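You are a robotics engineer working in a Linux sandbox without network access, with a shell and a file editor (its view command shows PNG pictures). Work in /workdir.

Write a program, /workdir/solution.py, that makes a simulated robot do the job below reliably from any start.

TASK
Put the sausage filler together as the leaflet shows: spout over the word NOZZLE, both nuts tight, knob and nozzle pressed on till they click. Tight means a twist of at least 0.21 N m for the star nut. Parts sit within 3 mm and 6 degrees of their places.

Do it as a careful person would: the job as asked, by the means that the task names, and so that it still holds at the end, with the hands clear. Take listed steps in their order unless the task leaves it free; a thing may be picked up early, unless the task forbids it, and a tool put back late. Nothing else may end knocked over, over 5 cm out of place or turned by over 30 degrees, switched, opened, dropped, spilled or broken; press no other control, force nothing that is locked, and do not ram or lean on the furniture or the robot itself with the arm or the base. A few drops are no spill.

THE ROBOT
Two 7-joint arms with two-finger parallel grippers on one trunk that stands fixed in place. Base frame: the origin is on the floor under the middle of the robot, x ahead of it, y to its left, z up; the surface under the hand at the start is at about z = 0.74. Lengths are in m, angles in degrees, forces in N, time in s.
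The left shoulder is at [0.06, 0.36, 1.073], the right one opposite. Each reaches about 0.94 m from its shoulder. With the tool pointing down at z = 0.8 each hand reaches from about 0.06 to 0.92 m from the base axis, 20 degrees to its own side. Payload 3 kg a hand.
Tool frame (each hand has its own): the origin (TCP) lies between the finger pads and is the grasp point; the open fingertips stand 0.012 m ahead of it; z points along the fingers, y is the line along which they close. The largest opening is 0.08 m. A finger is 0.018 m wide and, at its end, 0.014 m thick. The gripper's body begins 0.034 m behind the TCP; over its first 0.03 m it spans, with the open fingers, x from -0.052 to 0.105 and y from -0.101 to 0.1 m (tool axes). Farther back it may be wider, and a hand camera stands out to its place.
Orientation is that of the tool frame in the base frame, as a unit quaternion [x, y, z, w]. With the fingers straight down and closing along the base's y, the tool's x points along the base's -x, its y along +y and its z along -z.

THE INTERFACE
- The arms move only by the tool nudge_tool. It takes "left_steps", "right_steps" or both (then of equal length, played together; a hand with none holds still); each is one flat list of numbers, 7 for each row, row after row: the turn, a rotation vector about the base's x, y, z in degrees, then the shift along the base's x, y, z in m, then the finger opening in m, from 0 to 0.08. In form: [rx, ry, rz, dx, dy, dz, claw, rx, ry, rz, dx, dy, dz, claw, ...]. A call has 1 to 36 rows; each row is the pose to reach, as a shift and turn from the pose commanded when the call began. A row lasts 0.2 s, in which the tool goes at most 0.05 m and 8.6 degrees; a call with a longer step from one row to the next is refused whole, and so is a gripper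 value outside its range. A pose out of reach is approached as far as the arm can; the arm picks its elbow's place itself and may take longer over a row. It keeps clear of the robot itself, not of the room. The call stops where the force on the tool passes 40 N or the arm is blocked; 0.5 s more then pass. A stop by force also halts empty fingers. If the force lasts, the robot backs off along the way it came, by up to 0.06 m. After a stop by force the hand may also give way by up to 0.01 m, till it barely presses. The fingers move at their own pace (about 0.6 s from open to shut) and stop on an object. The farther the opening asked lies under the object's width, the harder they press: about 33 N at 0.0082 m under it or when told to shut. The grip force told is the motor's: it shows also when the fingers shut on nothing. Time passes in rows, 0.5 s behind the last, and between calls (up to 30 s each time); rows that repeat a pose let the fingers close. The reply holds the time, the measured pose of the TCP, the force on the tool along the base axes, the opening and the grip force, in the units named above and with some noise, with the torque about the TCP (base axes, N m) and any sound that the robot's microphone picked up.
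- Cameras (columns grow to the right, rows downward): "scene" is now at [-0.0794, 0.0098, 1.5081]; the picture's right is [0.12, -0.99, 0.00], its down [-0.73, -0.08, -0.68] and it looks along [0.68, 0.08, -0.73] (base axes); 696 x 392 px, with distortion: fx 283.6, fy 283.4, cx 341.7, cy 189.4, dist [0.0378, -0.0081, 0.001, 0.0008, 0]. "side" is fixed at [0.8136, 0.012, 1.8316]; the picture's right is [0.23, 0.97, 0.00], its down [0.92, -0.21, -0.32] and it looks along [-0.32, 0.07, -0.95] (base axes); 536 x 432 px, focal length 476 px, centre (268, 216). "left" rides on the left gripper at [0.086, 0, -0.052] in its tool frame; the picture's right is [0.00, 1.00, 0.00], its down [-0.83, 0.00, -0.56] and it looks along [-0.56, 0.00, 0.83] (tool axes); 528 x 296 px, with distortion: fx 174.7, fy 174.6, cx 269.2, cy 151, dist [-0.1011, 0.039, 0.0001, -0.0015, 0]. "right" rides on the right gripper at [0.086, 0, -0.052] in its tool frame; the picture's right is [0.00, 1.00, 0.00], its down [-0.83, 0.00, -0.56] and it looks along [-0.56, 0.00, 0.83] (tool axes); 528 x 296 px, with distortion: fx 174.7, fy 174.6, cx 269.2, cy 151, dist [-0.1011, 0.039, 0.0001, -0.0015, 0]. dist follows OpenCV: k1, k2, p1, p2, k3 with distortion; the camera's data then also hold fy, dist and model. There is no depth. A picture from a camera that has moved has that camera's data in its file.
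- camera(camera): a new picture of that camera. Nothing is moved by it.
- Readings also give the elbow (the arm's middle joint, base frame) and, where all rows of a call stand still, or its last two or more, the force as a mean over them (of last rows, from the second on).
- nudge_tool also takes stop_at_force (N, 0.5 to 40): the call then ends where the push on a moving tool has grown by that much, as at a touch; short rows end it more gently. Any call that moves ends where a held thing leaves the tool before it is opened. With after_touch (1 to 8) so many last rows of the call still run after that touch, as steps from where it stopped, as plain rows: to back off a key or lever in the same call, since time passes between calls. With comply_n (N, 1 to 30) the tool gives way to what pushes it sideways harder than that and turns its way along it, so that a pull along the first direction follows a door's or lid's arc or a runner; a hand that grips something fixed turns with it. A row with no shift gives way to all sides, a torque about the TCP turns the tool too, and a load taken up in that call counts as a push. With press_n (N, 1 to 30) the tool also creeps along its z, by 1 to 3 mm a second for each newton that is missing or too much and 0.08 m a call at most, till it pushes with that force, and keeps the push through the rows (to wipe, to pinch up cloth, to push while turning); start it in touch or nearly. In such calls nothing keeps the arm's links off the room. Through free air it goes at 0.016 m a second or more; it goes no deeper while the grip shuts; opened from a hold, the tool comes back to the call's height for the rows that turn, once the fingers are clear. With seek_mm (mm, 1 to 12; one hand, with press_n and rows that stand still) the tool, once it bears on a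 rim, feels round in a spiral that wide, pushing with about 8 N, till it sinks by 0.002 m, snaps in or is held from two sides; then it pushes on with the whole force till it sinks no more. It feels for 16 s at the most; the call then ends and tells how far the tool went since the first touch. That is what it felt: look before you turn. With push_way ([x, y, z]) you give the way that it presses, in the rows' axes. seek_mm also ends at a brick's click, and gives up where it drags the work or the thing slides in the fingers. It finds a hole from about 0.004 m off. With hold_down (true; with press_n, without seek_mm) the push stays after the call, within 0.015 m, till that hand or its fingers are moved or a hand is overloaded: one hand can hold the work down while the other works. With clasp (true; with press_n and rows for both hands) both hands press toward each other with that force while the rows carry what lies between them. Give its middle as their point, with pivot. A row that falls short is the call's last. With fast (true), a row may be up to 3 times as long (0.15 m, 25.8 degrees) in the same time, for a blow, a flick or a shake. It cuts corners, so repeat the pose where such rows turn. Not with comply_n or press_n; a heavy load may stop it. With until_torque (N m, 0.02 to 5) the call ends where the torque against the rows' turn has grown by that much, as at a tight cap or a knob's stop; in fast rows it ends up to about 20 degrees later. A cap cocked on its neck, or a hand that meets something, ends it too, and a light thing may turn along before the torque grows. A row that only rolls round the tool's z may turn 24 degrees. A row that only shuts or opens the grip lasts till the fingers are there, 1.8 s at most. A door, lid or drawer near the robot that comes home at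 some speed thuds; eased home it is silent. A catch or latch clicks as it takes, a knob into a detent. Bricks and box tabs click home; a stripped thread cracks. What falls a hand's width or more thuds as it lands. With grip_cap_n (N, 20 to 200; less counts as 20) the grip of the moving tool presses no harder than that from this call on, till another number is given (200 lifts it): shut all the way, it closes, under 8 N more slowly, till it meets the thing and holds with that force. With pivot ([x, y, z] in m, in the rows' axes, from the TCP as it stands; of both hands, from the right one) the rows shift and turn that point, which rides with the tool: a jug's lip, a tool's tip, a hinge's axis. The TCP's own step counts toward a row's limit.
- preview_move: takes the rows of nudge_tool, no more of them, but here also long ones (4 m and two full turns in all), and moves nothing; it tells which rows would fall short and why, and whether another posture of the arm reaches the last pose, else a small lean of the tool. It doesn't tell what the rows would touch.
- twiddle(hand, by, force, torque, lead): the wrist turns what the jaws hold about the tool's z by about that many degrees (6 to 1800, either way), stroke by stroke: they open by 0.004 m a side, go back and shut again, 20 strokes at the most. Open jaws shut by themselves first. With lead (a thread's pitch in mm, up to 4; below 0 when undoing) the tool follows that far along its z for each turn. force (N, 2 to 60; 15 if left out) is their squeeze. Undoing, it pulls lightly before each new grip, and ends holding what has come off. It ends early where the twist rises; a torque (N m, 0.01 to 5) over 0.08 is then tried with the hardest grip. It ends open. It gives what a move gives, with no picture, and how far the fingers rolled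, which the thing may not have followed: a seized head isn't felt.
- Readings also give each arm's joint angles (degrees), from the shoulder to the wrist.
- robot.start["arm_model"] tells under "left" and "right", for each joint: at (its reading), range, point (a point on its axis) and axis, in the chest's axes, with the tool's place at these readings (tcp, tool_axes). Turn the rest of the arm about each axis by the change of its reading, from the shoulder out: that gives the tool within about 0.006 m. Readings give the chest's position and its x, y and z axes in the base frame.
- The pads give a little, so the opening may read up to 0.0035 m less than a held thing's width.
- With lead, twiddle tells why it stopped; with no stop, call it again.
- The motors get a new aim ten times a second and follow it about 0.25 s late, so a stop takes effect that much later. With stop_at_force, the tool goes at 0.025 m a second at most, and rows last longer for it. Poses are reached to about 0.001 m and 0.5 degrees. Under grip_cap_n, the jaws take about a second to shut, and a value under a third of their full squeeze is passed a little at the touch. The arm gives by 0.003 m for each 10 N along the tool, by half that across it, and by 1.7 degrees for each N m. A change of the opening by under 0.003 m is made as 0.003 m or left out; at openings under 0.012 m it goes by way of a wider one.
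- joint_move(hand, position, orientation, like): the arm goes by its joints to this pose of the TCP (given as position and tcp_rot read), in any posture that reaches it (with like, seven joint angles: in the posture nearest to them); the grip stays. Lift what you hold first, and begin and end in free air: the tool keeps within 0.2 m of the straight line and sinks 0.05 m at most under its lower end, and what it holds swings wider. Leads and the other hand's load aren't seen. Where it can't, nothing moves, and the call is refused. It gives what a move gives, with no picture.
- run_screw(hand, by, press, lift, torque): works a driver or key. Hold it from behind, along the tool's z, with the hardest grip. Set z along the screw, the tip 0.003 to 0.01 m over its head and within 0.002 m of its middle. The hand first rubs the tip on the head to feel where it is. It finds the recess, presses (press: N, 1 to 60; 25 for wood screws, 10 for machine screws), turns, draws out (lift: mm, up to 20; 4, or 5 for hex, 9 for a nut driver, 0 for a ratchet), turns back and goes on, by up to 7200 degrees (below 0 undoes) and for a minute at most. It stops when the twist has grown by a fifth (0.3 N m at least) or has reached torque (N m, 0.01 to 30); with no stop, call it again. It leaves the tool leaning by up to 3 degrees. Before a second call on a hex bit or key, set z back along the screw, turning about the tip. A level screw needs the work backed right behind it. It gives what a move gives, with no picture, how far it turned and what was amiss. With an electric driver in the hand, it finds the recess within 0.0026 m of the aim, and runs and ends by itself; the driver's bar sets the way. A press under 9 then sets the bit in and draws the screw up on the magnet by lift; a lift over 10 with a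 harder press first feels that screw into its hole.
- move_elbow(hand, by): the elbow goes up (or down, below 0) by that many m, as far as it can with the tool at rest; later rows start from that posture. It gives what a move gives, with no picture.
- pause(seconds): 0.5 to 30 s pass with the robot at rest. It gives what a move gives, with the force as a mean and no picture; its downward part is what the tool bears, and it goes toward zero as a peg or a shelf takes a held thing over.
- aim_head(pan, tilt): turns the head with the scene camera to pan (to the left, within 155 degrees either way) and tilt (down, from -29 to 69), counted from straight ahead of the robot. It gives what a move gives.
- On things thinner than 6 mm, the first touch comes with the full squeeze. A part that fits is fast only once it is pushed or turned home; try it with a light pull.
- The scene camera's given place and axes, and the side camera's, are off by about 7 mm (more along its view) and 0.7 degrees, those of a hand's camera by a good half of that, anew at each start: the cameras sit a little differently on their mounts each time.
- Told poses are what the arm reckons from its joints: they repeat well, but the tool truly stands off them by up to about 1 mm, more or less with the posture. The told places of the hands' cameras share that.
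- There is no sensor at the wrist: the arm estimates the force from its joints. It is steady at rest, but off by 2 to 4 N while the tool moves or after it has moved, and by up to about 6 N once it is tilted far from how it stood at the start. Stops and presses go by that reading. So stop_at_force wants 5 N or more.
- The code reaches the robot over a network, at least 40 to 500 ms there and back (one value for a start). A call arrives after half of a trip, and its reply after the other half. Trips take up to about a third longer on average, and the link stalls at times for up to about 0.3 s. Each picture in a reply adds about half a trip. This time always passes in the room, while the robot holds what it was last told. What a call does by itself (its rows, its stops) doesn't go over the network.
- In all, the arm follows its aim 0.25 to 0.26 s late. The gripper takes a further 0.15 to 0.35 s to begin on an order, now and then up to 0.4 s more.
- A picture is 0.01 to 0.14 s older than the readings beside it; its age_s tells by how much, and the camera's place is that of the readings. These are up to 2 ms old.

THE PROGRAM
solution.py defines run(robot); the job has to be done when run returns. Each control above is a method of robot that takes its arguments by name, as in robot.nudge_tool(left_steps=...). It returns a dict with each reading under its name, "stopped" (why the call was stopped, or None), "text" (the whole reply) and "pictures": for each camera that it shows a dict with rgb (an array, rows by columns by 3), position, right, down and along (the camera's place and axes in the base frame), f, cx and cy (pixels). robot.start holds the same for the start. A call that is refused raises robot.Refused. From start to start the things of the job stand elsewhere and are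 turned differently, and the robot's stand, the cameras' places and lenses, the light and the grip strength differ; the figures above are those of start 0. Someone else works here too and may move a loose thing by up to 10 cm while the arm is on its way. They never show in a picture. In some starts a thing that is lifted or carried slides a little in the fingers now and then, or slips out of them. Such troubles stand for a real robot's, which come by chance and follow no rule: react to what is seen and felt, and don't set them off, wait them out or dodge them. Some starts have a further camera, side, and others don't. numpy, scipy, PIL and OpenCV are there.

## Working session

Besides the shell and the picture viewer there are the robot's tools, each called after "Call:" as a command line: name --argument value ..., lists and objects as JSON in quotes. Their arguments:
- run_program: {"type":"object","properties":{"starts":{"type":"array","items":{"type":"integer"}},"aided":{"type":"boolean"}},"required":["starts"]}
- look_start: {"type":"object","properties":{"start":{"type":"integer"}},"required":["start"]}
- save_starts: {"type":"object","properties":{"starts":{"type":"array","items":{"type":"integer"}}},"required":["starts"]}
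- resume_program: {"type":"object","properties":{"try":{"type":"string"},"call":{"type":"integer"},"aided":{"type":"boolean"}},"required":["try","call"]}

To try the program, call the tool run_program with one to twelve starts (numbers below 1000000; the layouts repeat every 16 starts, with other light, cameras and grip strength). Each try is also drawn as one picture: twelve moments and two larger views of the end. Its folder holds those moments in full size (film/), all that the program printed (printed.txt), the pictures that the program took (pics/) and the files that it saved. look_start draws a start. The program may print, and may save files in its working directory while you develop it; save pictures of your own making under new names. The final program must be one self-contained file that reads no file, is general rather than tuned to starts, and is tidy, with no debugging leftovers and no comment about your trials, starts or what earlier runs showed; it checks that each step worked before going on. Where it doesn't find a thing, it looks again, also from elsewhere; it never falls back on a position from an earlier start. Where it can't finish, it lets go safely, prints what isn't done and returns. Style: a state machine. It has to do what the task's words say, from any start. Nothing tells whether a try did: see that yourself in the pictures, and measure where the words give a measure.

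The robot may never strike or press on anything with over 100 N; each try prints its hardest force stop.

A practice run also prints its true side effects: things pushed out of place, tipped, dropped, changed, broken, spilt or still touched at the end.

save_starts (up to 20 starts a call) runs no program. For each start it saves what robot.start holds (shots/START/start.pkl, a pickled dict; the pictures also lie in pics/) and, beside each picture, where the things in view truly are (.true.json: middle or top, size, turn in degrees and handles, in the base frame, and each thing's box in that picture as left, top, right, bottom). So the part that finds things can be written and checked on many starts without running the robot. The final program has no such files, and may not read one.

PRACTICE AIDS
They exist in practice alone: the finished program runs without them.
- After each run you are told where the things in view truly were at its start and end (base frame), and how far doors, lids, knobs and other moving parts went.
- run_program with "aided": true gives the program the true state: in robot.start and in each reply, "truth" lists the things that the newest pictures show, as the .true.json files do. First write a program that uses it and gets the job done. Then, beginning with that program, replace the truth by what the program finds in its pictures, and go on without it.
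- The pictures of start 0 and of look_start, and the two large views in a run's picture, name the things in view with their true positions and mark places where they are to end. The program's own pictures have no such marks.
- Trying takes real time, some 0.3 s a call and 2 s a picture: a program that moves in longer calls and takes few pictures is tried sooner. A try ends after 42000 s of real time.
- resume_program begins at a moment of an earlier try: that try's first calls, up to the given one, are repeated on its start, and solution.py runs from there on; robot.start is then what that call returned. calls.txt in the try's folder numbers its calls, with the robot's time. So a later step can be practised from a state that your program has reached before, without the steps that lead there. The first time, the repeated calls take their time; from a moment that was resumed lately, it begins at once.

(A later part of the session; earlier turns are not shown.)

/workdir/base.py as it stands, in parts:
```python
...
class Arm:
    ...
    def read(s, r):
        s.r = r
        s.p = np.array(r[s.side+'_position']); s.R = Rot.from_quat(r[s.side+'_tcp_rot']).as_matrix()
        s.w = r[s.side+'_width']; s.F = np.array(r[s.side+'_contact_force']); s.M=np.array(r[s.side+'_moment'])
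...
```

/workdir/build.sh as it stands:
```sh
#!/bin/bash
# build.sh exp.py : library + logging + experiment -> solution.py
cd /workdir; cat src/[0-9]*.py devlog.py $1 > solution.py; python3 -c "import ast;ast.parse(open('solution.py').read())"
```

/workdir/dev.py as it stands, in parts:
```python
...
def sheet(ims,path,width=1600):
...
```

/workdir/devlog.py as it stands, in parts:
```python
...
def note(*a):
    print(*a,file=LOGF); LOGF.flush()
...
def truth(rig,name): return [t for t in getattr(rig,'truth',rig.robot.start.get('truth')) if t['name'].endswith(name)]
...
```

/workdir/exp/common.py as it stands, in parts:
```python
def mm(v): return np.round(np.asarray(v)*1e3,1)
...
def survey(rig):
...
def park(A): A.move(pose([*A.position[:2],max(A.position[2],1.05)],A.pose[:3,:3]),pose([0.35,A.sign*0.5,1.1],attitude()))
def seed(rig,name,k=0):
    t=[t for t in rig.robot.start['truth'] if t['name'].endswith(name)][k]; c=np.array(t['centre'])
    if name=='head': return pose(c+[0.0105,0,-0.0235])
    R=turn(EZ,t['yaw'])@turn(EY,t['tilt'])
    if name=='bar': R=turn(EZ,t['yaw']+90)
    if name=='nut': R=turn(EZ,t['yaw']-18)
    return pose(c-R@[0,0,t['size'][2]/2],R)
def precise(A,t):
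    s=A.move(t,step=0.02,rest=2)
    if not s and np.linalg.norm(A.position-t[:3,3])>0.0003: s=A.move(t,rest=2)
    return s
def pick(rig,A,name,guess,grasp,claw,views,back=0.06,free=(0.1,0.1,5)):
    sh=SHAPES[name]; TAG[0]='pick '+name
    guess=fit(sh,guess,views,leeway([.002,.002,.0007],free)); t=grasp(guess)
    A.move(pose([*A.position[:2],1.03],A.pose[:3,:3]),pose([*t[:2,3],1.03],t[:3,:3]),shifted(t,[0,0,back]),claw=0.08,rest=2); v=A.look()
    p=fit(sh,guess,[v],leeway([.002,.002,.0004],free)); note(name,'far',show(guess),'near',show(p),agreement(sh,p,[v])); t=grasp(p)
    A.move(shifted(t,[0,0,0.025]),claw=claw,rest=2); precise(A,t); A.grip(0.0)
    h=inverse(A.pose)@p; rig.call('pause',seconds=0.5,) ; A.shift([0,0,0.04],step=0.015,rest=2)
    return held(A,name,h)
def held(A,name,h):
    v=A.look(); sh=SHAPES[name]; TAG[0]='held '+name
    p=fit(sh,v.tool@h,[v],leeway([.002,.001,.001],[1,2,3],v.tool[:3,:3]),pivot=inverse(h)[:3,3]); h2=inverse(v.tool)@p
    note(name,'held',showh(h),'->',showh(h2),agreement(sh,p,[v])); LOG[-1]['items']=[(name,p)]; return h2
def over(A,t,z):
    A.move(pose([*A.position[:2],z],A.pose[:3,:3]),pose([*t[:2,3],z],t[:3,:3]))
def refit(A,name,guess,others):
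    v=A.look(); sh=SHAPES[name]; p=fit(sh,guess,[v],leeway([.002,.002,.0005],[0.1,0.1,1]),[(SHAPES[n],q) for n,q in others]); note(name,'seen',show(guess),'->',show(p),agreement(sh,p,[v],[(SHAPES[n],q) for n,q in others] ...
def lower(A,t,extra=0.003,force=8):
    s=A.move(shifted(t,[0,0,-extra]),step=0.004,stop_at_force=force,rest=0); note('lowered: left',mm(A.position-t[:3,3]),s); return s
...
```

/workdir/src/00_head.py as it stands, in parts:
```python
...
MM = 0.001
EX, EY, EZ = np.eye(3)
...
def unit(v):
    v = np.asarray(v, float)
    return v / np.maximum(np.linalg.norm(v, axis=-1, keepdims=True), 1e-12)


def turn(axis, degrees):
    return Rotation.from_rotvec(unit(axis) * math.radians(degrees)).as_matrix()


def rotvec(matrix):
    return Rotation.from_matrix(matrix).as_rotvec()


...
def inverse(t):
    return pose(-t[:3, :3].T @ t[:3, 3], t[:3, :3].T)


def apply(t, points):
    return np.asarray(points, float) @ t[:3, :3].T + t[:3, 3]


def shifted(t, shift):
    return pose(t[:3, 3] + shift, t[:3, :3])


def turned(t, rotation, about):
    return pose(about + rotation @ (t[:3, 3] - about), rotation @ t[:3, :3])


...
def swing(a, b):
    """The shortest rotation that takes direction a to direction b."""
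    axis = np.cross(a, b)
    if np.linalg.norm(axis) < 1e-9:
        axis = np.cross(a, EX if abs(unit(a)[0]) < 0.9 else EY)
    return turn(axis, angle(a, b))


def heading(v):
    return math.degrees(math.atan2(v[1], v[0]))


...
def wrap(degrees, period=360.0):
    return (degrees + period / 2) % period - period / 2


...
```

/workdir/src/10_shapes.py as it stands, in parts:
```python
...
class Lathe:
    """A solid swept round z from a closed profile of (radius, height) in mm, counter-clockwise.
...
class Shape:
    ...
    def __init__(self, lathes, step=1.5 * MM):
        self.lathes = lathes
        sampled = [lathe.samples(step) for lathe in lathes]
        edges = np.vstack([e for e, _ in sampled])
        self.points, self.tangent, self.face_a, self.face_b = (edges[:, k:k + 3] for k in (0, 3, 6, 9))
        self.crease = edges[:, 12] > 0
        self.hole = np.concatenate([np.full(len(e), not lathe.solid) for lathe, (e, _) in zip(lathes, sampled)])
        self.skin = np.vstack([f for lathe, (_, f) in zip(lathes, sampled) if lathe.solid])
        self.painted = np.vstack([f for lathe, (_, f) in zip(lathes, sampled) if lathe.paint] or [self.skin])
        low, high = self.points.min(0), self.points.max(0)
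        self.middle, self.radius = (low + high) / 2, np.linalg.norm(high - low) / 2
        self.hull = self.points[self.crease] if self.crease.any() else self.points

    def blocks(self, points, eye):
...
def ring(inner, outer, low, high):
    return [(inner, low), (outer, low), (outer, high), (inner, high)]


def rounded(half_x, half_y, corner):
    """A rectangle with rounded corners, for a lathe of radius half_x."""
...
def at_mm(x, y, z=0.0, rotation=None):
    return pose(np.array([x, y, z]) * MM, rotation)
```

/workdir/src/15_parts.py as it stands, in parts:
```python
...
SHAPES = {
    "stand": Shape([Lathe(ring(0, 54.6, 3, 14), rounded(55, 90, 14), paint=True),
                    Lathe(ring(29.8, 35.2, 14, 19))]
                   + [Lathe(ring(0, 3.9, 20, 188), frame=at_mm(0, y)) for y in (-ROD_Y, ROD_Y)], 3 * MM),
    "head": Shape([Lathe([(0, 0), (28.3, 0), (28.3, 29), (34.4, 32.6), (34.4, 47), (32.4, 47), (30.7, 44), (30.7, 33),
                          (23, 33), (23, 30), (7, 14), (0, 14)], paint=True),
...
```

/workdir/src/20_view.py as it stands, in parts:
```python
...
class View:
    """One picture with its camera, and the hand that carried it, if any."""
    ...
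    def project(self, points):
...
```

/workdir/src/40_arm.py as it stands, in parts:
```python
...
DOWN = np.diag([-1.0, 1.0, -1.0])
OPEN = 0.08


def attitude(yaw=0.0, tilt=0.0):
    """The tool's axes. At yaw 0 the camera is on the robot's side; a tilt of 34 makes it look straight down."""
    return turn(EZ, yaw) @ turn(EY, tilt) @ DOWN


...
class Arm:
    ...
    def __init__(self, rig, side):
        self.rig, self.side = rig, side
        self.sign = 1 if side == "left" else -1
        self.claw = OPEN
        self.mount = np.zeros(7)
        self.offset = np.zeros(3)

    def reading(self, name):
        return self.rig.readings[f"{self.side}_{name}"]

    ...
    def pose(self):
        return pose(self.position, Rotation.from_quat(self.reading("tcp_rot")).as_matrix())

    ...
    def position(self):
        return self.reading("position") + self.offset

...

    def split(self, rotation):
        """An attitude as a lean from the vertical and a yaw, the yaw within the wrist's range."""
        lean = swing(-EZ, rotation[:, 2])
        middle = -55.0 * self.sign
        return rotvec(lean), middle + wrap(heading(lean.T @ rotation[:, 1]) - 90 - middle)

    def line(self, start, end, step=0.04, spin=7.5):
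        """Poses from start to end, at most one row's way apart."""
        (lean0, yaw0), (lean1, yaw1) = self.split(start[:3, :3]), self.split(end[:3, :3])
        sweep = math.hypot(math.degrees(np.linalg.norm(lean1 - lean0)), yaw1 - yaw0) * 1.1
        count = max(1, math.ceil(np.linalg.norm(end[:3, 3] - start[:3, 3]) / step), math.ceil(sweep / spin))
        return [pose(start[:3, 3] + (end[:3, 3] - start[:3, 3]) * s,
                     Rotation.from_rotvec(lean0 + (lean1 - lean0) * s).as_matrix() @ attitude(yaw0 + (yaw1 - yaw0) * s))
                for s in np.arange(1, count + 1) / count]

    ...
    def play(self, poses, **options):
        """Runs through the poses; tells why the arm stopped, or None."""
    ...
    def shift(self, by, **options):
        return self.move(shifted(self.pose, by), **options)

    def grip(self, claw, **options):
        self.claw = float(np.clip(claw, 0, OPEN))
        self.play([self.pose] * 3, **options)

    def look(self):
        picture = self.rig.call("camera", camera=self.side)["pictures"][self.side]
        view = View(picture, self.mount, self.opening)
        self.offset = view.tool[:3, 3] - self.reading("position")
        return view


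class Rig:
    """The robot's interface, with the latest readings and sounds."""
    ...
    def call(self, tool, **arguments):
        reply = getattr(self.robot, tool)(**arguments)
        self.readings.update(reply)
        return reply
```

```bash
cd /workdir
python3 - <<'E'
import pickle,numpy as np
s=pickle.load(open('shots/0/start.pkl','rb'))
for side in('left','right'):
    m=s['arm_model'][side]
    for k,v in m.items():
        if isinstance(v,list) and isinstance(v[0],dict):
            for j in v: print(side,j)
        else: print(side,k,v)
print([k for k in s]); print(s['text'][-900:])
E
```

```text
left at [18.21, -5.92, 4.76, 127.26, 0.6, 58.72, 22.63]
left range [[-164.0, 164.0], [-99.0, 99.0], [-164.0, 164.0], [6.0, 174.0], [-164.0, 164.0], [-33.0, 179.0], [-209.0, 119.0]]
left point [[0.06, 0.36, 0.0], [0.06, 0.36, 0.0], [0.0291, 0.3702, 0.3143], [0.1046, 0.3381, 0.3228], [0.4465, 0.1946, 0.1934], [0.4465, 0.1946, 0.1934], [0.5276, 0.1607, 0.0863]]
left axis [[0.0, 0.0, -1.0], [0.3125, 0.9499, 0.0], [0.0979, -0.0322, -0.9947], [0.3898, 0.9209, 0.0085], [-0.7881, 0.3288, 0.5204], [0.3848, 0.923, -0.0005], [0.0015, -0.0001, 1.0]]
left slides [False, False, False, False, False, False, False]
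left tcp [0.5275, 0.1607, -0.0137]
left tool_axes [[-1.0, 0.0, 0.0015], [0.0, 1.0, 0.0001], [-0.0015, 0.0001, -1.0]]
right at [4.4, -5.38, 5.0, 121.99, 0.52, 63.39, 9.11]
right range [[-164.0, 164.0], [-99.0, 99.0], [-164.0, 164.0], [6.0, 174.0], [-164.0, 164.0], [-33.0, 179.0], [-209.0, 119.0]]
right point [[0.06, -0.36, 0.0], [0.06, -0.36, 0.0], [0.0304, -0.3623, 0.3146], [0.1115, -0.3488, 0.3223], [0.4868, -0.2877, 0.224], [0.4868, -0.2877, 0.224], [0.5736, -0.2737, 0.1169]]
right axis [[0.0, 0.0, 1.0], [-0.0767, 0.9971, 0.0], [-0.0935, -0.0072, 0.9956], [-0.163, 0.9866, -0.0082], [0.8826, 0.1421, -0.4482], [-0.159, 0.9873, -0.0001], [-0.0003, -0.0002, -1.0]]
right slides [False, False, False, False, False, False, False]
right tcp [0.5736, -0.2737, 0.0169]
right tool_axes [[-1.0, -0.0006, 0.0003], [-0.0006, 1.0, -0.0002], [-0.0003, -0.0002, -1.0]]
['stopped', 'text', 'time', 'left_position', 'left_tcp_rot', 'left_contact_force', 'left_moment', 'left_width', 'left_finger_force', 'left_joint angles', 'left_elbow', 'right_position', 'right_tcp_rot', 'right_contact_force', 'right_moment', 'right_width', 'right_finger_force', 'right_joint angles', 'right_elbow', 'chest position', 'chest axes', 'head pan, tilt', 'pictures', 'arm_model']
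time: 0.0
left_position: [0.5276, 0.1609, 1.0595]
left_tcp_rot: [0.0, 1.0, 0.0, -0.001]
left_contact_force: [0.0, 0.0, 0.0]
left_moment: [0.0, 0.0, 0.0]
left_width: 0.0799
left_finger_force: 0.0
left_joint angles: [18.2, -5.9, 4.8, 127.3, 0.6, 58.7, 22.6]
left_elbow: [0.1039, 0.3379, 1.3959]
right_position: [0.5738, -0.2736, 1.0897]
right_tcp_rot: [-0.001, 1.0, 0.0, 0.0]
right_contact_force: [0.0, 0.0, 0.0]
right_moment: [0.0, 0.0, 0.0]
right_width: 0.0799
right_finger_force: 0.0
right_joint angles: [4.4, -5.4, 5.0, 122.0, 0.5, 63.4, 9.1]
right_elbow: [0.1121, -0.3489, 1.3949]
chest position: [-0.0001, 0.0, 1.0731]
chest axes: [[1.0, 0.0004, 0.0], [-0.0004, 1.0, 0.0], [0.0, 0.0, 1.0]]
head pan, tilt: [6.6, 47.1]
```

```bash
cd /workdir && python3 - <<'E'
s=open('src/15_parts.py').read()
s=s.replace('''Lathe(ring(0, 54.6, 3, 14), rounded(55, 90, 14), paint=True),''','''Lathe(ring(0, 54.6, 3, 14), rounded(55, 90, 14), paint=True),''')
open('src/15_parts.py','w').write(s)
s=open('src/10_shapes.py').read()
s=s.replace('''        self.hull = self.points[self.crease] if self.crease.any() else self.points
''','''        self.cloud = self.points[np.unique(np.round(self.points / (4 * MM)), axis=0, return_index=True)[1]]
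        self.low, self.high = low, high
''')
open('src/10_shapes.py','w').write(s)
E
cat > src/30_scene.py <<'E'
# ---------------------------------------------------------------- room to move

def box(x0, x1, y0, y1, z0, z1):
    """A box from its bounds in mm, as the pose of its middle and its half extents."""
    return at_mm((x0 + x1) / 2, (y0 + y1) / 2, (z0 + z1) / 2), np.abs([x1 - x0, y1 - y0, z1 - z0]) * MM / 2


def placed(t, boxes):
    return [(t @ middle, half) for middle, half in boxes]


def gap(points, boxes):
    """The least distance from the points to the boxes, below zero inside them."""
    least = 1.0
    for middle, half in boxes:
        out = np.abs((points - middle[:3, 3]) @ middle[:3, :3]) - half
        far = out.max(1)
        near = far < 0.05
        if near.any():
            least = min(least, np.min(np.linalg.norm(np.maximum(out[near], 0), axis=1) + np.minimum(far[near], 0)))
    return min(least, 0.05)


def wires(boxes):
    """Points along the boxes' edges."""
    return np.vstack([apply(middle, BOX_EDGES * half) for middle, half in boxes])


BOX_EDGES = np.unique([np.roll([s, a, b], k) for k in range(3) for a in (-1, 1) for b in (-1, 1)
                       for s in np.linspace(-1, 1, 7)], axis=0)
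FINGER_BOXES = [(-9, 9, 0, 15, -5, 11), (-10, 10, 0, 22, -14, -5), (-11, 11, 0, 28, -42, -14)]
HAND_BOXES = [box(-17, 17, -102, 102, -46, -34.5), box(-26, 26, -102, 102, -92, -44), box(-32, 32, -102, 102, -105, -88),
              box(-52, 0, -16, 16, -92, -45), box(74, 107, -14, 14, -92, -49), box(0, 100, -14, 14, -110, -72),
              box(-45, 45, -90, 90, -150, -100)]
WRIST_BOXES = [box(-46, 46, -46, 46, -300, -100), box(35, 145, -120, 120, -265, -155)]


class Thing:
    """A part, or a fixture, where it was last seen."""

    def __init__(self, kind, place):
        self.kind, self.shape, self.pose = kind, SHAPES[kind], place

    @property
    def middle(self):
        return apply(self.pose, self.shape.middle)

    @property
    def axis(self):
        return self.pose[:3, 2]


class Scene:
    """What is known of the work place: the table, board and leaflet as slabs, and the things on them."""

    def __init__(self):
        self.slabs = []
        self.things = []

    def others(self, *without):
        return [(thing.shape, thing.pose) for thing in self.things if thing not in without]

    def cloud(self, *without):
        return np.vstack([apply(place, shape.cloud) for shape, place in self.others(*without)])

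    def room(self, boxes, cloud):
        """How far the boxes stay from the cloud's points and from the slabs."""
        return min(gap(cloud, boxes), gap(wires(boxes), self.slabs))


E
python3 - <<'E'
s=open('/workdir/src/40_arm.py').read()
s=s.replace('''        self.offset = np.zeros(3)
''','''        self.offset = np.zeros(3)
        chest = pose(rig.readings["chest position"], np.array(rig.readings["chest axes"]).T)
        self.shoulder = apply(chest, rig.readings["arm_model"][side]["point"][0])
''')
a=s.index('    def split('); b=s.index('    def line(')
s=s[:a]+'''    def split(self, tool):
        """A pose's attitude as a lean from the vertical and a yaw, the yaw within the wrist's range."""
        lean = swing(-EZ, tool[:3, 2])
        middle = heading(tool[:3, 3] - self.shoulder) - 45.0 * self.sign
        return rotvec(lean), middle + wrap(heading(lean.T @ tool[:3, 1]) - 90 - middle)

    def wrist(self, tool):
        """The frame of the wrist (the tool's, with x toward the forearm) and the arm's span, elbow up."""
        knuckle = centre = apply(tool, [0, 0, -0.21])
        for _ in range(3):
            span, way = np.linalg.norm(centre - self.shoulder), unit(centre - self.shoulder)
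            along = (UPPER_ARM ** 2 - FOREARM ** 2 + span ** 2) / (2 * span)
            elbow = self.shoulder + way * along + unit(EZ - way * way[2]) * math.sqrt(max(UPPER_ARM ** 2 - along ** 2, 0))
            across = unit(np.cross(tool[:3, 2], elbow - knuckle))
            centre = knuckle + 0.088 * np.cross(across, tool[:3, 2])
        axes = np.array([np.cross(across, tool[:3, 2]), across, tool[:3, 2]]).T
        return pose(tool[:3, 3], axes), np.linalg.norm(centre - self.shoulder)

    def slack(self, tool):
        """How far the pose lies within the arm's reach, in m; a degree of the wrist's roll counts as a mm."""
        wrist, span = self.wrist(tool)
        roll = -heading(wrist[:3, :3].T @ tool[:3, 0])
        yaw = self.split(tool)[1] - heading(tool[:3, 3] - self.shoulder)
        spare = 160 - max(abs(wrap(roll + 45 * self.sign)), abs(yaw + 45 * self.sign))
        return min(UPPER_ARM + FOREARM - 0.015 - span, span - 0.2, spare * MM)

    def boxes(self, tool, opening):
        """The fingers, the hand and the wrist at this pose."""
        half = opening / 2 / MM
        fingers = [box(x0, x1, side * (half + y0), side * (half + y1), z0, z1)
                   for x0, x1, y0, y1, z0, z1 in FINGER_BOXES for side in (1, -1)]
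        return placed(tool, fingers + HAND_BOXES) + placed(self.wrist(tool)[0], WRIST_BOXES)

'''+s[b:]
s=s.replace("self.split(start[:3, :3]), self.split(end[:3, :3])","self.split(start), self.split(end)")
s=s.replace("OPEN = 0.08\n","OPEN = 0.08\nUPPER_ARM, FOREARM = 0.3266, 0.3928\n")
open('/workdir/src/40_arm.py','w').write(s)
E
cat > t9.py <<'E'
exec(open('dev.py').read())
st=pickle.load(open('shots/0/start.pkl','rb'))
class Rb: start=st
rig=Rig(Rb)
ims=[]
for c in('scene','side'):
    v=View(st['pictures'][c]); im=cv2.resize(v.rgb[...,::-1],None,fx=2,fy=2)
    for A in rig.arms:
        print(A.shoulder,A.wrist(A.pose)[1],A.slack(A.pose),A.split(A.pose))
        for m,h in A.boxes(A.pose,0.08):
            for k in range(3):
                for a in(-1,1):
                    for b in (-1,1):
                        uv=v.project(apply(m,np.array([np.roll([s,a,b],k) for s in np.linspace(-1,1,5)])*h))
                        if uv.min()>-900: cv2.polylines(im,[np.int32(uv*2+0.5)],False,(0,255,0),1)
    ims.append(im)
sheet(ims,'tmp/a.png',1400)
E
python3 t9.py
```

```text
[0.0598 0.36   1.0731] 0.46448432451510274 0.09194440153848651 (array([0.   , 0.002, 0.   ]), 0.0)
[ 0.06   -0.36    1.0731] 0.4886793487555067 0.10557090673962335 (array([0., 0., 0.]), 0.11459152082900204)
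[0.0598 0.36   1.0731] 0.46448432451510274 0.09194440153848651 (array([0.   , 0.002, 0.   ]), 0.0)
[ 0.06   -0.36    1.0731] 0.4886793487555067 0.10557090673962335 (array([0., 0., 0.]), 0.11459152082900204)
```

View /workdir/tmp/a.png

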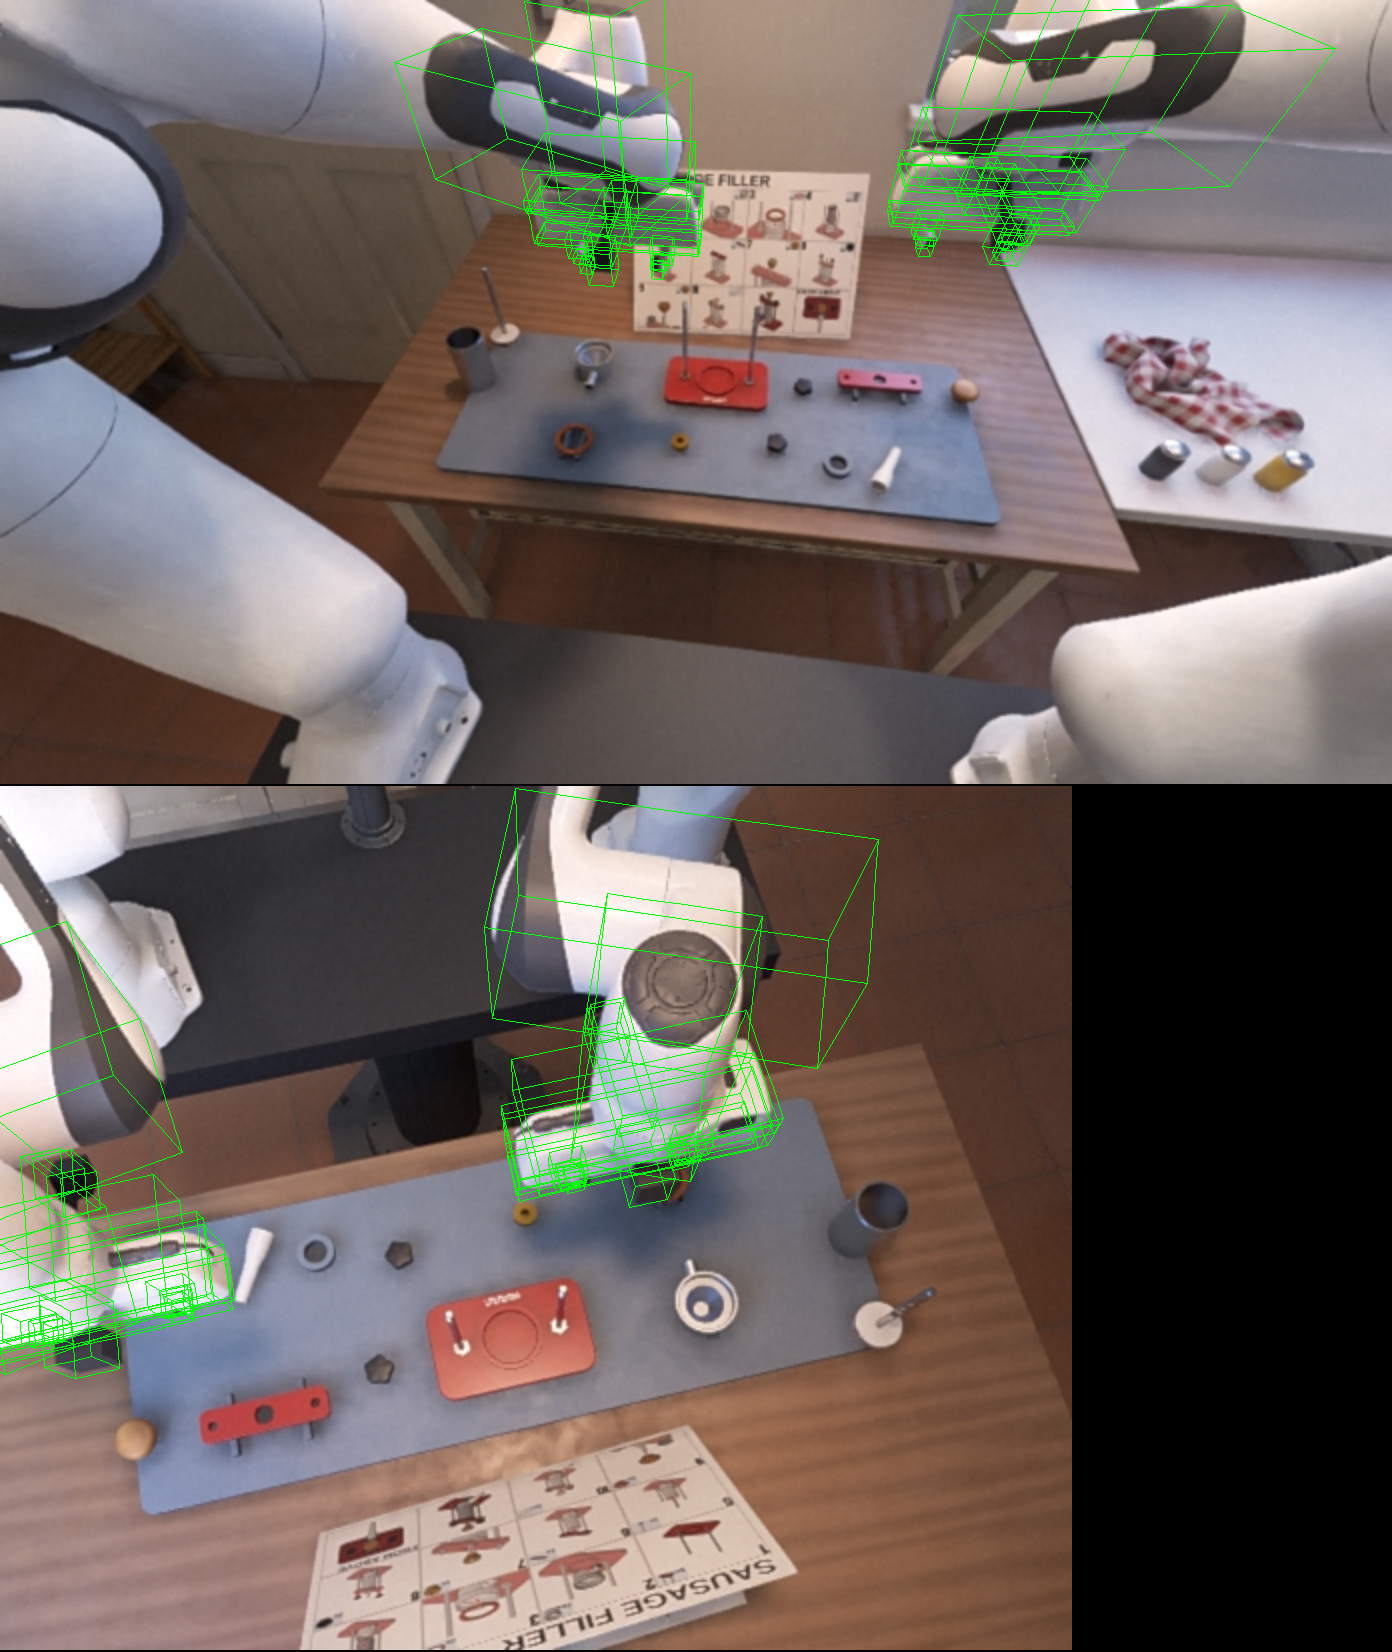

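```bash
cd /workdir && python3 - <<'E'
s=open('src/30_scene.py').read()
s=s.replace("(-9, 9, 0, 15, -5, 11)","(-9, 9, 0, 15, -5, 12)").replace("(-11, 11, 0, 28, -42, -14)","(-11, 11, 0, 27, -42, -14)")
s=s.replace("WRIST_BOXES = [box(-46, 46, -46, 46, -300, -100), box(35, 145, -120, 120, -265, -155)]","WRIST_BOXES = {sign: [box(-46, 46, -46, 46, -300, -100), box(35, 160, -125 * sign, 55 * sign, -265, -155)] for sign in (1, -1)}")
open('src/30_scene.py','w').write(s)
s=open('src/40_arm.py').read()
s=s.replace("WRIST_BOXES)","WRIST_BOXES[self.sign])")
open('src/40_arm.py','w').write(s)
E
cat > exp/m2.py <<'E'
def tup(rig,name):
    rig.call('camera',camera='scene'); note('TRUTH',name,[(t['centre'],t['yaw'],t['tilt']) for t in truth(rig,name)])
def still(A,**o): return A.play([A.pose]*10,**o)
def main(robot):
    rig=Rig(robot); L,R=rig.arms; st,views=survey(rig); S=st[:3,3]
    def T(goal,h,yaw):
        t=goal@inverse(h); return turned(t,turn(EZ,yaw-(heading(t[:3,1])-90)),goal[:3,3])
    h=pick(rig,L,'head',seed(rig,'head'),lambda p:pose(apply(p,[-0.0325,0,0.048]),attitude(-90)),0.024,views)
    goal=shifted(st,[0,0,0.016]); t=goal@inverse(h); over(L,t,1.02); precise(L,shifted(t,[0,0,0.02]))
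    h=held(L,'head',h); st=refit(L,'stand',st,[('head',L.pose@h)]); goal=shifted(st,[0,0,0.016]); t=goal@inverse(h)
    precise(L,shifted(t,[0,0,0.008])); lower(L,t); L.grip(0.02); L.shift([0,0,0.04]); head=refit(L,'head',goal,[]); L.shift([0,0,0.12]); tup(rig,'head')
    h=pick(rig,L,'ring',seed(rig,'ring'),lambda p:pose(p[:3,3]+[-0.0265,0,0.0145],attitude(-90)),0.024,views)
    goal=shifted(head,[0,0,0.047]); t=T(goal,h,-90); over(L,t,1.02); precise(L,shifted(t,[0,0,0.015]))
    h=held(L,'ring',h); head=refit(L,'head',head,[('ring',L.pose@h)]); goal=shifted(head,[0,0,0.047]); t=T(goal,h,-90)
    precise(L,shifted(t,[0,0,0.004])); lower(L,t,force=6); L.shift([0,0,0.001]); L.grip(0.02); L.shift([0,0,0.04]); refit(L,'ring',shifted(head,[0,0,0.033]),[('head',head)]); L.shift([0,0,0.12]); tup(rig,'ring')
    h=pick(rig,L,'barrel',seed(rig,'barrel'),lambda p:pose(p[:3,3]+[0,0,0.098],attitude(-90)),0.08,views)
    goal=shifted(head,[0,0,0.038]); t=T(goal,h,-90); over(L,t,1.07); precise(L,shifted(t,[0,0,0.025]))
    h=held(L,'barrel',h); refit(L,'head',head,[('barrel',L.pose@h)]); t=T(goal,h,-90)
    precise(L,shifted(t,[0,0,0.012])); lower(L,t); still(L,press_n=15); L.grip(0.08); L.shift([0,0,0.05]); barrel=refit(L,'barrel',goal,[('head',head)]); tup(rig,'barrel')
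    h=pick(rig,L,'plunger',seed(rig,'plunger'),lambda p:pose(p[:3,3]+[0,0,0.160],attitude(-90)),0.04,views)
    goal=shifted(barrel,[0,0,0.105]); t=T(goal,h,-90); over(L,t,1.12); precise(L,shifted(t,[0,0,0.015]))
    h=held(L,'plunger',h); barrel=refit(L,'barrel',barrel,[('plunger',L.pose@h)]); t=T(shifted(barrel,[0,0,0.105]),h,-90)
    precise(L,shifted(t,[0,0,0.004])); home=shifted(t,[0,0,-0.105])
    for f in (10,15,20,25):
        lower(L,home,force=f)
        if L.position[2]<home[2,3]+0.003: break
    still(L,press_n=12); held(L,'plunger',h); L.grip(0.04); L.shift([0,0,0.05]); pl=refit(L,'plunger',barrel,[('barrel',barrel)]); tup(rig,'plunger'); park(L)
    # bar
    h=pick(rig,R,'bar',seed(rig,'bar'),lambda p:pose(apply(p,[0,0.032,0.015]),attitude(90+heading(p[:3,0]))),0.06,views)
    goal=shifted(st,[0,0,0.188]); t=goal@inverse(h); over(R,t,1.03); precise(R,shifted(t,[0,0,0.04]))
    h=held(R,'bar',h); st=refit(R,'stand',st,[('bar',R.pose@h),('barrel',barrel),('head',head)]); t=shifted(st,[0,0,0.188])@inverse(h)
    precise(R,shifted(t,[0,0,0.012])); h=held(R,'bar',h); st=refit(R,'stand',st,[('bar',R.pose@h),('barrel',barrel),('head',head)]); t=shifted(st,[0,0,0.188])@inverse(h)
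    precise(R,shifted(t,[0,0,0.003])); s=lower(R,shifted(t,[0,0,-0.0285]),force=8)
    if R.position[2]>t[2,3]-0.01: still(R,press_n=8,seek_mm=4); lower(R,shifted(pose([*R.position[:2],t[2,3]],t[:3,:3]),[0,0,-0.0285]),force=8)
    held(R,'bar',h); R.grip(0.05); R.shift([0,0,0.07]); bar=refit(R,'bar',shifted(st,[0,0,0.1595]),[]); tup(rig,'bar')
    # bush
    h=pick(rig,R,'bush',seed(rig,'bush'),lambda p:pose(p[:3,3]+[0,0,0.0265],attitude(0)),0.045,views)
    goal=shifted(pl,[0,0,0.167]); t=T(goal,h,0); over(R,t,1.03); precise(R,shifted(t,[0,0,0.015]))
    h=held(R,'bush',h); pl=refit(R,'plunger',pl,[('bush',R.pose@h),('bar',bar),('barrel',barrel)]); t=T(shifted(pl,[0,0,0.167]),h,0)
    precise(R,shifted(t,[0,0,0.003])); lower(R,shifted(t,[0,0,-0.058]),force=8)
    if R.position[2]>t[2,3]-0.01: still(R,press_n=8,seek_mm=4); lower(R,shifted(pose([*R.position[:2],t[2,3]],t[:3,:3]),[0,0,-0.058]),force=8)
    still(R,press_n=20); held(R,'bush',h); R.grip(0.04); R.shift([0,0,0.06]); tup(rig,'bush')
    # nut
    h=pick(rig,R,'nut',seed(rig,'nut',1),lambda p:pose(p[:3,3]+[0,0,0.023],attitude(wrap(heading(p[:3,0])-90,36))),0.048,views)
    goal=st@at_mm(0,-55,188); t=T(goal,h,0); over(R,t,1.03); precise(R,shifted(t,[0,0,0.012]))
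    h=held(R,'nut',h); st=refit(R,'stand',st,[('nut',R.pose@h),('bar',bar),('barrel',barrel),('head',head)]); t=T(st@at_mm(0,-55,188),h,0)
    precise(R,shifted(t,[0,0,0.003])); lower(R,shifted(t,[0,0,-0.016]),force=6); held(R,'nut',h); tup(rig,'nut')
    for k in range(3):
        rig.call('twiddle',hand='right',by=360,lead=1.25,torque=0.3); tup(rig,'nut'); R.look()
E
cat exp/common.py exp/m2.py > tmp/e.py; ./build.sh tmp/e.py
```

```text
(no output)
```

Call:
run_program --starts '[0]' --aided true

```text
start 0: the program ran to its end; ended at 398 s after 199 calls; force stops 0; side effects: none; picture: runs/008_start0/film.png
truly, at the start (base frame, m): outlet head middle [0.599, 0.25, 0.775], turned -90.0 degrees; sealing ring middle [0.445, 0.25, 0.762], turned -90.0 degrees; filler barrel middle [0.562, 0.452, 0.804], turned 8.0 degrees; plunger middle [0.673, 0.441, 0.835], turned -85.0 degrees; cross bar middle [0.62, -0.25, 0.772], turned -90.0 degrees; guide bush middle [0.455, 0.078, 0.762], turned 57.0 degrees; star nut middle [0.598, -0.121, 0.763], turned -30.0 degrees; star nut middle [0.471, -0.075, 0.763], turned -2.0 degrees; plunger knob middle [0.614, -0.391, 0.767], turned 55.0 degrees; filling nozzle middle [0.445, -0.245, 0.763], turned -27.0 degrees; filler stand middle [0.595, 0.03, 0.846], turned -90.0 degrees; grey chopping board middle [0.535, 0.03, 0.753], turned -90.0 degrees; leaflet middle [0.839, -0.001, 0.873], turned -87.0 degrees
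truly, at the end (base frame, m): outlet head middle [0.584, 0.03, 0.791], turned -88.0 degrees; sealing ring middle [0.595, 0.031, 0.804], turned -92.0 degrees; filler barrel middle [0.595, 0.031, 0.859], turned 8.0 degrees; plunger middle [0.595, 0.031, 0.89], turned -84.0 degrees; cross bar middle [0.595, 0.031, 0.918], turned -90.0 degrees; guide bush middle [0.596, 0.031, 0.924], turned 57.0 degrees; star nut middle [0.598, -0.121, 0.763], turned -30.0 degrees; star nut middle [0.595, -0.026, 0.938], turned 0.0 degrees; plunger knob middle [0.614, -0.391, 0.767], turned 55.0 degrees; filling nozzle middle [0.447, -0.243, 0.763], turned 43.0 degrees; filler stand middle [0.595, 0.03, 0.846], turned -90.0 degrees; grey chopping board middle [0.535, 0.03, 0.753], turned -90.0 degrees; leaflet middle [0.839, -0.001, 0.873], turned -87.0 degrees; birch plywood board middle [0.592, 0.03, 0.518], turned -90.0 degrees
```

```bash
cd /workdir && awk '/^TRUTH ring/{f=1} f' runs/008_start0/log.txt | grep -vE "camera|pause" | grep -E -B0 "TRUTH|seen|held|lowered|press|twid|stop_at|seek" | cut -c1-420
```

```text
TRUTH ring [([0.595, 0.031, 0.804], -92.0, 0)]
--
barrel held [ 0.  -0.  98.8] ax[-0.004  0.    -1.   ] -> [ 0.3 -0.1 98.1] ax[-0.006  0.    -1.   ] 0.6913706772740071
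--
barrel held [ 0.3 -0.1 98.1] ax[-0.006  0.    -1.   ] -> [ 0.5 -0.  98.1] ax[-0.007 -0.    -1.   ] 0.6562094833217741
head seen [595.5  30.8 766.7] lean[ 0. -0.] yaw-0.0 -> [595.4  30.  766.7] lean[ 0. -0.] yaw0.0 0.45169389984683067
--
#90 t148.3 nudge_t l stop_at_force=8 p[0.5942, 0.031, 0.9033] F[0.8, -1.1, -3.4] M[-0.01, 0.0, -0.08] w0.0591 g32.9 stopped in row 4 (left hand): TOUCH
lowered: left [-0.2  0.2  1. ] stopped in row 4 (left hand): the force on the tool changed by as much as was asked; the commanded pose now lies on the row's line, as far along as the tool got
#91 t151.1 nudge_t l press_n=15 p[0.5948, 0.0301, 0.9028] F[-3.8, 2.3, 12.6] M[0.16, 0.16, -0.08] w0.0591 g33.3 
--
barrel seen [595.5  30.8 804.7] lean[ 0. -0.] yaw-0.0 -> [595.4  29.7 804.5] lean[ 0.1 -0. ] yaw-0.1 0.5633438828085773
TRUTH barrel [([0.595, 0.031, 0.859], 8.0, 0)]
--
plunger held [  0.3  -0.3 159.9] ax[-0.002  0.    -1.   ] -> [  0.2  -0.2 160.6] ax[-0.005  0.002 -1.   ] 0.7237039956846067
--
plunger held [  0.2  -0.2 160.6] ax[-0.005  0.002 -1.   ] -> [ -0.    0.1 160.8] ax[-0.005 -0.001 -1.   ] 0.6401121026220944
barrel seen [595.4  29.7 804.5] lean[ 0.1 -0. ] yaw-0.1 -> [594.9  30.7 804.5] lean[ 0. -0.] yaw-0.1 0.5414829038588852
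--
#112 t182.5 nudge_t l stop_at_force=10 p[0.5948, 0.031, 1.0636] F[1.2, -0.1, -3.9] M[0.13, 0.21, 0.07] w0.0099 g33.2 stopped in row 5 (left hand): TOUCH
lowered: left [ 0.7  0.1 98.4] stopped in row 5 (left hand): the force on the tool changed by as much as was asked; the commanded pose now lies on the row's line, as far along as the tool got
#113 t188.6 nudge_t l stop_at_force=15 p[0.594, 0.0301, 0.9706] F[0.7, -0.5, 10.2] M[0.13, 0.1, -0.01] w0.0099 g32.9 
lowered: left [-0.1 -0.8  5.4] None
#114 t189.9 nudge_t l stop_at_force=20 p[0.5951, 0.03, 0.966] F[0.0, -1.7, 17.8] M[0.2, 0.13, 0.03] w0.0099 g32.7 
lowered: left [ 1.  -0.9  0.8] None
#115 t192.6 nudge_t l press_n=12 p[0.595, 0.0303, 0.966] F[0.6, -2.5, 12.2] M[0.11, 0.03, 0.02] w0.0099 g33.1 
plunger held [ -0.    0.1 160.8] ax[-0.005 -0.001 -1.   ] -> [  8.   -1.2 161.1] ax[-0.048  0.009 -0.999] 0.3197099164447961
--
plunger seen [594.9  30.7 804.5] lean[ 0. -0.] yaw-0.1 -> [595.7  30.  804.5] lean[ 0. -0.] yaw-0.1 0.5225197855398016
TRUTH plunger [([0.595, 0.031, 0.891], -84.0, 0)]
--
bar held [31.8  0.3 14.9] ax[-0.003 -0.    -1.   ] -> [32.1  0.2 15.1] ax[ 0.003  0.    -1.   ] 0.6737294739006222
--
bar held [32.1  0.2 15.1] ax[ 0.003  0.    -1.   ] -> [31.7  0.1 15.2] ax[ 0.003 -0.002 -1.   ] 0.6505477225748347
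stand seen [595.7  30.6 751.5] lean[0. 0.] yaw-0.2 -> [595.7  30.6 751.5] lean[0. 0.] yaw-0.2 0.0
--
bar held [31.7  0.1 15.2] ax[ 0.003 -0.002 -1.   ] -> [31.3  0.2 15.3] ax[ 0.004 -0.006 -1.   ] 0.6396471399822606
stand seen [595.7  30.6 751.5] lean[0. 0.] yaw-0.2 -> [595.7  30.6 751.5] lean[0. 0.] yaw-0.2 0.0
--
#142 t232.8 nudge_t r stop_at_force=8 p[0.5959, 0.063, 0.9512] F[0.4, -1.8, -2.9] M[0.43, 0.06, 0.19] w0.036 g33.0 stopped in row 4 (right hand): TOUCH
lowered: left [ 0.4 -0.2 24.7] stopped in row 4 (right hand): the force on the tool changed by as much as was asked; the commanded pose now lies on the row's line, as far along as the tool got
#143 t236.9 nudge_t r press_n=8 seek_mm=4 p[0.5955, 0.0623, 0.9254] F[-1.8, -0.9, -0.5] M[0.15, -0.15, 0.14] w0.036 g33.3 the right tool went since the first touch: [-0.0001, -0.0006, -0.0112] | stopped in row 10 (right hand): it sank and bears again, or is held from two sides; the commanded pose is now the measured one
#144 t237.8 nudge_t r stop_at_force=8 p[0.5952, 0.0622, 0.9254] F[-1.7, -1.2, 3.4] M[0.06, 0.02, 0.01] w0.036 g33.1 
lowered: left [-0.3 -0.1 -1.1] None
bar held [31.3  0.2 15.3] ax[ 0.004 -0.006 -1.   ] -> [31.5  0.1 15.6] ax[ 0.013 -0.008 -1.   ] 0.6096450623180644
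--
bar seen [595.7  30.6 911. ] lean[0. 0.] yaw-0.2 -> [595.5  28.8 910.3] lean[0. 0.] yaw-0.0 0.6317778148475048
TRUTH bar [([0.595, 0.03, 0.918], -90.0, 0)]
--
bush held [-0.2 -0.  26.6] ax[ 0.     0.002 -1.   ] -> [-1.1 -0.1 26.4] ax[ 0.012  0.002 -1.   ] 0.6971876301034153
--
bush held [-1.1 -0.1 26.4] ax[ 0.012  0.002 -1.   ] -> [-1.2 -0.  26.5] ax[ 0.01   0.002 -1.   ] 0.6942297864178394
plunger seen [595.7  30.  804.5] lean[ 0. -0.] yaw-0.1 -> [595.7  29.7 804.3] lean[0. 0.] yaw-0.1 0.6103839781423553
--
#166 t270.4 nudge_t r stop_at_force=8 p[0.5954, 0.0308, 0.9399] F[0.8, -1.4, 4.6] M[0.15, 0.0, 0.17] w0.0271 g33.0 
lowered: left [ 0.7 -0.1 -0.3] None
#167 t273.1 nudge_t r press_n=20 p[0.5963, 0.0312, 0.9395] F[-1.0, -2.9, 20.2] M[0.14, 0.03, 0.16] w0.0271 g32.5 
bush held [-1.2 -0.  26.5] ax[ 0.01   0.002 -1.   ] -> [-0.9 -0.1 26.4] ax[ 0.015  0.001 -1.   ] 0.4721953956786155
--
TRUTH bush [([0.596, 0.031, 0.924], 57.0, 0)]
--
nut held [-0.3 -0.  23.1] ax[-0.002 -0.    -1.   ] -> [-0.1  0.1 23.1] ax[ 0.002 -0.003 -1.   ] 0.5699770775703593
--
nut held [-0.1  0.1 23.1] ax[ 0.002 -0.003 -1.   ] -> [-0.3  0.2 23.2] ax[ 0.003 -0.006 -1.   ] 0.6159520985105336
stand seen [595.7  30.6 751.5] lean[0. 0.] yaw-0.2 -> [594.9  28.9 751.5] lean[0. 0.] yaw0.4 0.4525169780644391
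--
#188 t302.4 nudge_t r stop_at_force=6 p[0.5946, -0.0256, 0.9528] F[-0.2, -1.8, 1.7] M[0.15, 0.06, 0.25] w0.03 g32.9 stopped in row 5 (right hand): TOUCH
lowered: left [-0.6 -0.7  5.7] stopped in row 5 (right hand): the force on the tool changed by as much as was asked; the commanded pose now lies on the row's line, as far along as the tool got
nut held [-0.3  0.2 23.2] ax[ 0.003 -0.006 -1.   ] -> [-0.2  0.2 23.1] ax[ 0.007 -0.006 -1.   ] 0.5406170425218171
TRUTH nut [([0.598, -0.121, 0.763], -30.0, 0), ([0.595, -0.026, 0.942], -1.0, 0)]
#191 t333.4 twiddle r by=360 lead=1.25 torque=0.3 p[0.5941, -0.0257, 0.9517] F[0.3, 0.0, 1.2] M[0.09, 0.05, 0.09] w0.0472 g0.1 fingers rolled: 360.0 | strokes: 4
TRUTH nut [([0.598, -0.121, 0.763], -30.0, 0), ([0.595, -0.026, 0.941], 0.0, 0)]
#194 t365.2 twiddle r by=360 lead=1.25 torque=0.3 p[0.5946, -0.0254, 0.9503] F[-0.4, -1.8, 1.0] M[-0.03, 0.03, 0.17] w0.0472 g0.1 fingers rolled: 360.0 | strokes: 4
TRUTH nut [([0.598, -0.121, 0.763], -30.0, 0), ([0.595, -0.026, 0.94], 0.0, 0)]
#197 t397.1 twiddle r by=360 lead=1.25 torque=0.3 p[0.5947, -0.0254, 0.9493] F[0.6, -1.2, 0.5] M[0.17, 0.21, 0.09] w0.0472 g0.1 fingers rolled: 360.0 | strokes: 4
TRUTH nut [([0.598, -0.121, 0.763], -30.0, 0), ([0.595, -0.026, 0.938], 0.0, 0)]
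```

```bash
cd /workdir
python3 - <<'E'
import pickle,numpy as np
L=pickle.load(open('/workdir/runs/008_start0/log.pkl','rb'))
m={e['side']:e['mount'].tolist() for e in L if e['mount'] is not None}
open('/workdir/exp/m3.py','w').write(f"M={m}\nT0={pickle.load(open('/workdir/shots/0/start.pkl','rb')) and __import__('json').load(open('/workdir/shots/0/pics/000_scene.true.json'))['things']}\n"+'''
def tup(rig,name):
    rig.call('camera',camera='scene'); note('TRUTH',name,[(t['centre'],t['yaw'],t['tilt']) for t in truth(rig,name)])
def still(A,n=10,**o): return A.play([A.pose]*n,**o)
def T(goal,h,yaw):
    t=goal@inverse(h); return turned(t,turn(EZ,yaw-(heading(t[:3,1])-90)),goal[:3,3])
def main(robot):
    rig=Rig(robot); L,R=rig.arms; rig.robot.start['truth']=T0
    for A in rig.arms: A.mount=np.array(M[A.side]); A.look()
    st=pose([0.5953,0.0298,0.7516]); bar=st@at_mm(0,0,159.5); barrel=st@at_mm(0,0,54.5); head=st@at_mm(0,0,16); pl=barrel
    R.claw=0.047
    for k in range(2):
        r=rig.call('twiddle',hand='right',by=1080,lead=1.25,torque=0.3); tup(rig,'nut')
    R.claw=R.opening; R.shift([0,0,0.07])
    h=pick(rig,R,'nut',seed(rig,'nut',0),lambda p:pose(p[:3,3]+[0,0,0.023],attitude(wrap(heading(p[:3,0])-90+72,36)+72)),0.048,[])
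    goal=st@at_mm(0,55,188); t=T(goal,h,0); over(R,t,1.03); precise(R,shifted(t,[0,0,0.012]))
    h=held(R,'nut',h); st=refit(R,'stand',st,[('nut',R.pose@h),('bar',bar),('barrel',barrel),('head',head)]); t=T(st@at_mm(0,55,188),h,0)
    precise(R,shifted(t,[0,0,0.003])); lower(R,shifted(t,[0,0,-0.016]),force=6); held(R,'nut',h); tup(rig,'nut')
    r=rig.call('twiddle',hand='right',by=1800,lead=1.25,torque=0.3); tup(rig,'nut')
    r=rig.call('twiddle',hand='right',by=720,lead=1.25,torque=0.3); tup(rig,'nut')
    R.claw=R.opening; R.shift([0,0,0.07])
    h=pick(rig,R,'knob',seed(rig,'knob',0),lambda p:pose(p[:3,3]+[0,0,0.024],attitude(0)),0.062,[])
    goal=shifted(pl,[0,0,0.167]); t=T(goal,h,0); over(R,t,1.04); precise(R,shifted(t,[0,0,0.015]))
    h=held(R,'knob',h); pl=refit(R,'plunger',pl,[('knob',R.pose@h),('bar',bar),('barrel',barrel),('bush',st@at_mm(0,0,161.5))]); t=T(shifted(pl,[0,0,0.167]),h,0)
    precise(R,shifted(t,[0,0,0.003])); lower(R,shifted(t,[0,0,-0.02]),force=6); tup(rig,'knob')
    for f in (10,15,20,25,30): still(R,press_n=f)
    held(R,'knob',h); R.grip(0.06); R.shift([0,0,0.05]); tup(rig,'knob'); park(R)
''')
E
cat exp/common.py exp/m3.py > tmp/e.py; ./build.sh tmp/e.py; tail -3 runs/008_start0/calls.txt
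```

```text
197 397.1 s twiddle
198 397.3 s camera
199 397.7 s camera
```

Call:
resume_program --try "runs/008_start0" --call 199 --aided true

```text
start 0: the program ran to its end; ended at 753 s after 60 calls; force stops 0; side effects: none; picture: runs/009_start0/film.png
truly, at the start (base frame, m): outlet head middle [0.599, 0.25, 0.775], turned -90.0 degrees; sealing ring middle [0.445, 0.25, 0.762], turned -90.0 degrees; filler barrel middle [0.562, 0.452, 0.804], turned 8.0 degrees; plunger middle [0.673, 0.441, 0.835], turned -85.0 degrees; cross bar middle [0.62, -0.25, 0.772], turned -90.0 degrees; guide bush middle [0.455, 0.078, 0.762], turned 57.0 degrees; star nut middle [0.598, -0.121, 0.763], turned -30.0 degrees; star nut middle [0.471, -0.075, 0.763], turned -2.0 degrees; plunger knob middle [0.614, -0.391, 0.767], turned 55.0 degrees; filling nozzle middle [0.445, -0.245, 0.763], turned -27.0 degrees; filler stand middle [0.595, 0.03, 0.846], turned -90.0 degrees; grey chopping board middle [0.535, 0.03, 0.753], turned -90.0 degrees; leaflet middle [0.839, -0.001, 0.873], turned -87.0 degrees
truly, at the end (base frame, m): outlet head middle [0.584, 0.031, 0.791], turned -88.0 degrees; sealing ring middle [0.596, 0.031, 0.804], turned -92.0 degrees; filler barrel middle [0.595, 0.031, 0.859], turned 8.0 degrees; plunger middle [0.595, 0.03, 0.891], turned -84.0 degrees; cross bar middle [0.595, 0.03, 0.921], turned -90.0 degrees; guide bush middle [0.595, 0.029, 0.928], turned 60.0 degrees; star nut middle [0.722, 0.083, 0.755], turned -92.0 degrees; star nut middle [0.595, -0.026, 0.932], turned 20.0 degrees; plunger knob middle [0.595, 0.028, 0.976], turned 55.0 degrees; filling nozzle middle [0.447, -0.242, 0.763], turned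 43.0 degrees; pepper pot middle [0.505, -0.655, 0.773], turned -90.0 degrees; salt pot middle [0.505, -0.735, 0.773], turned -90.0 degrees
```

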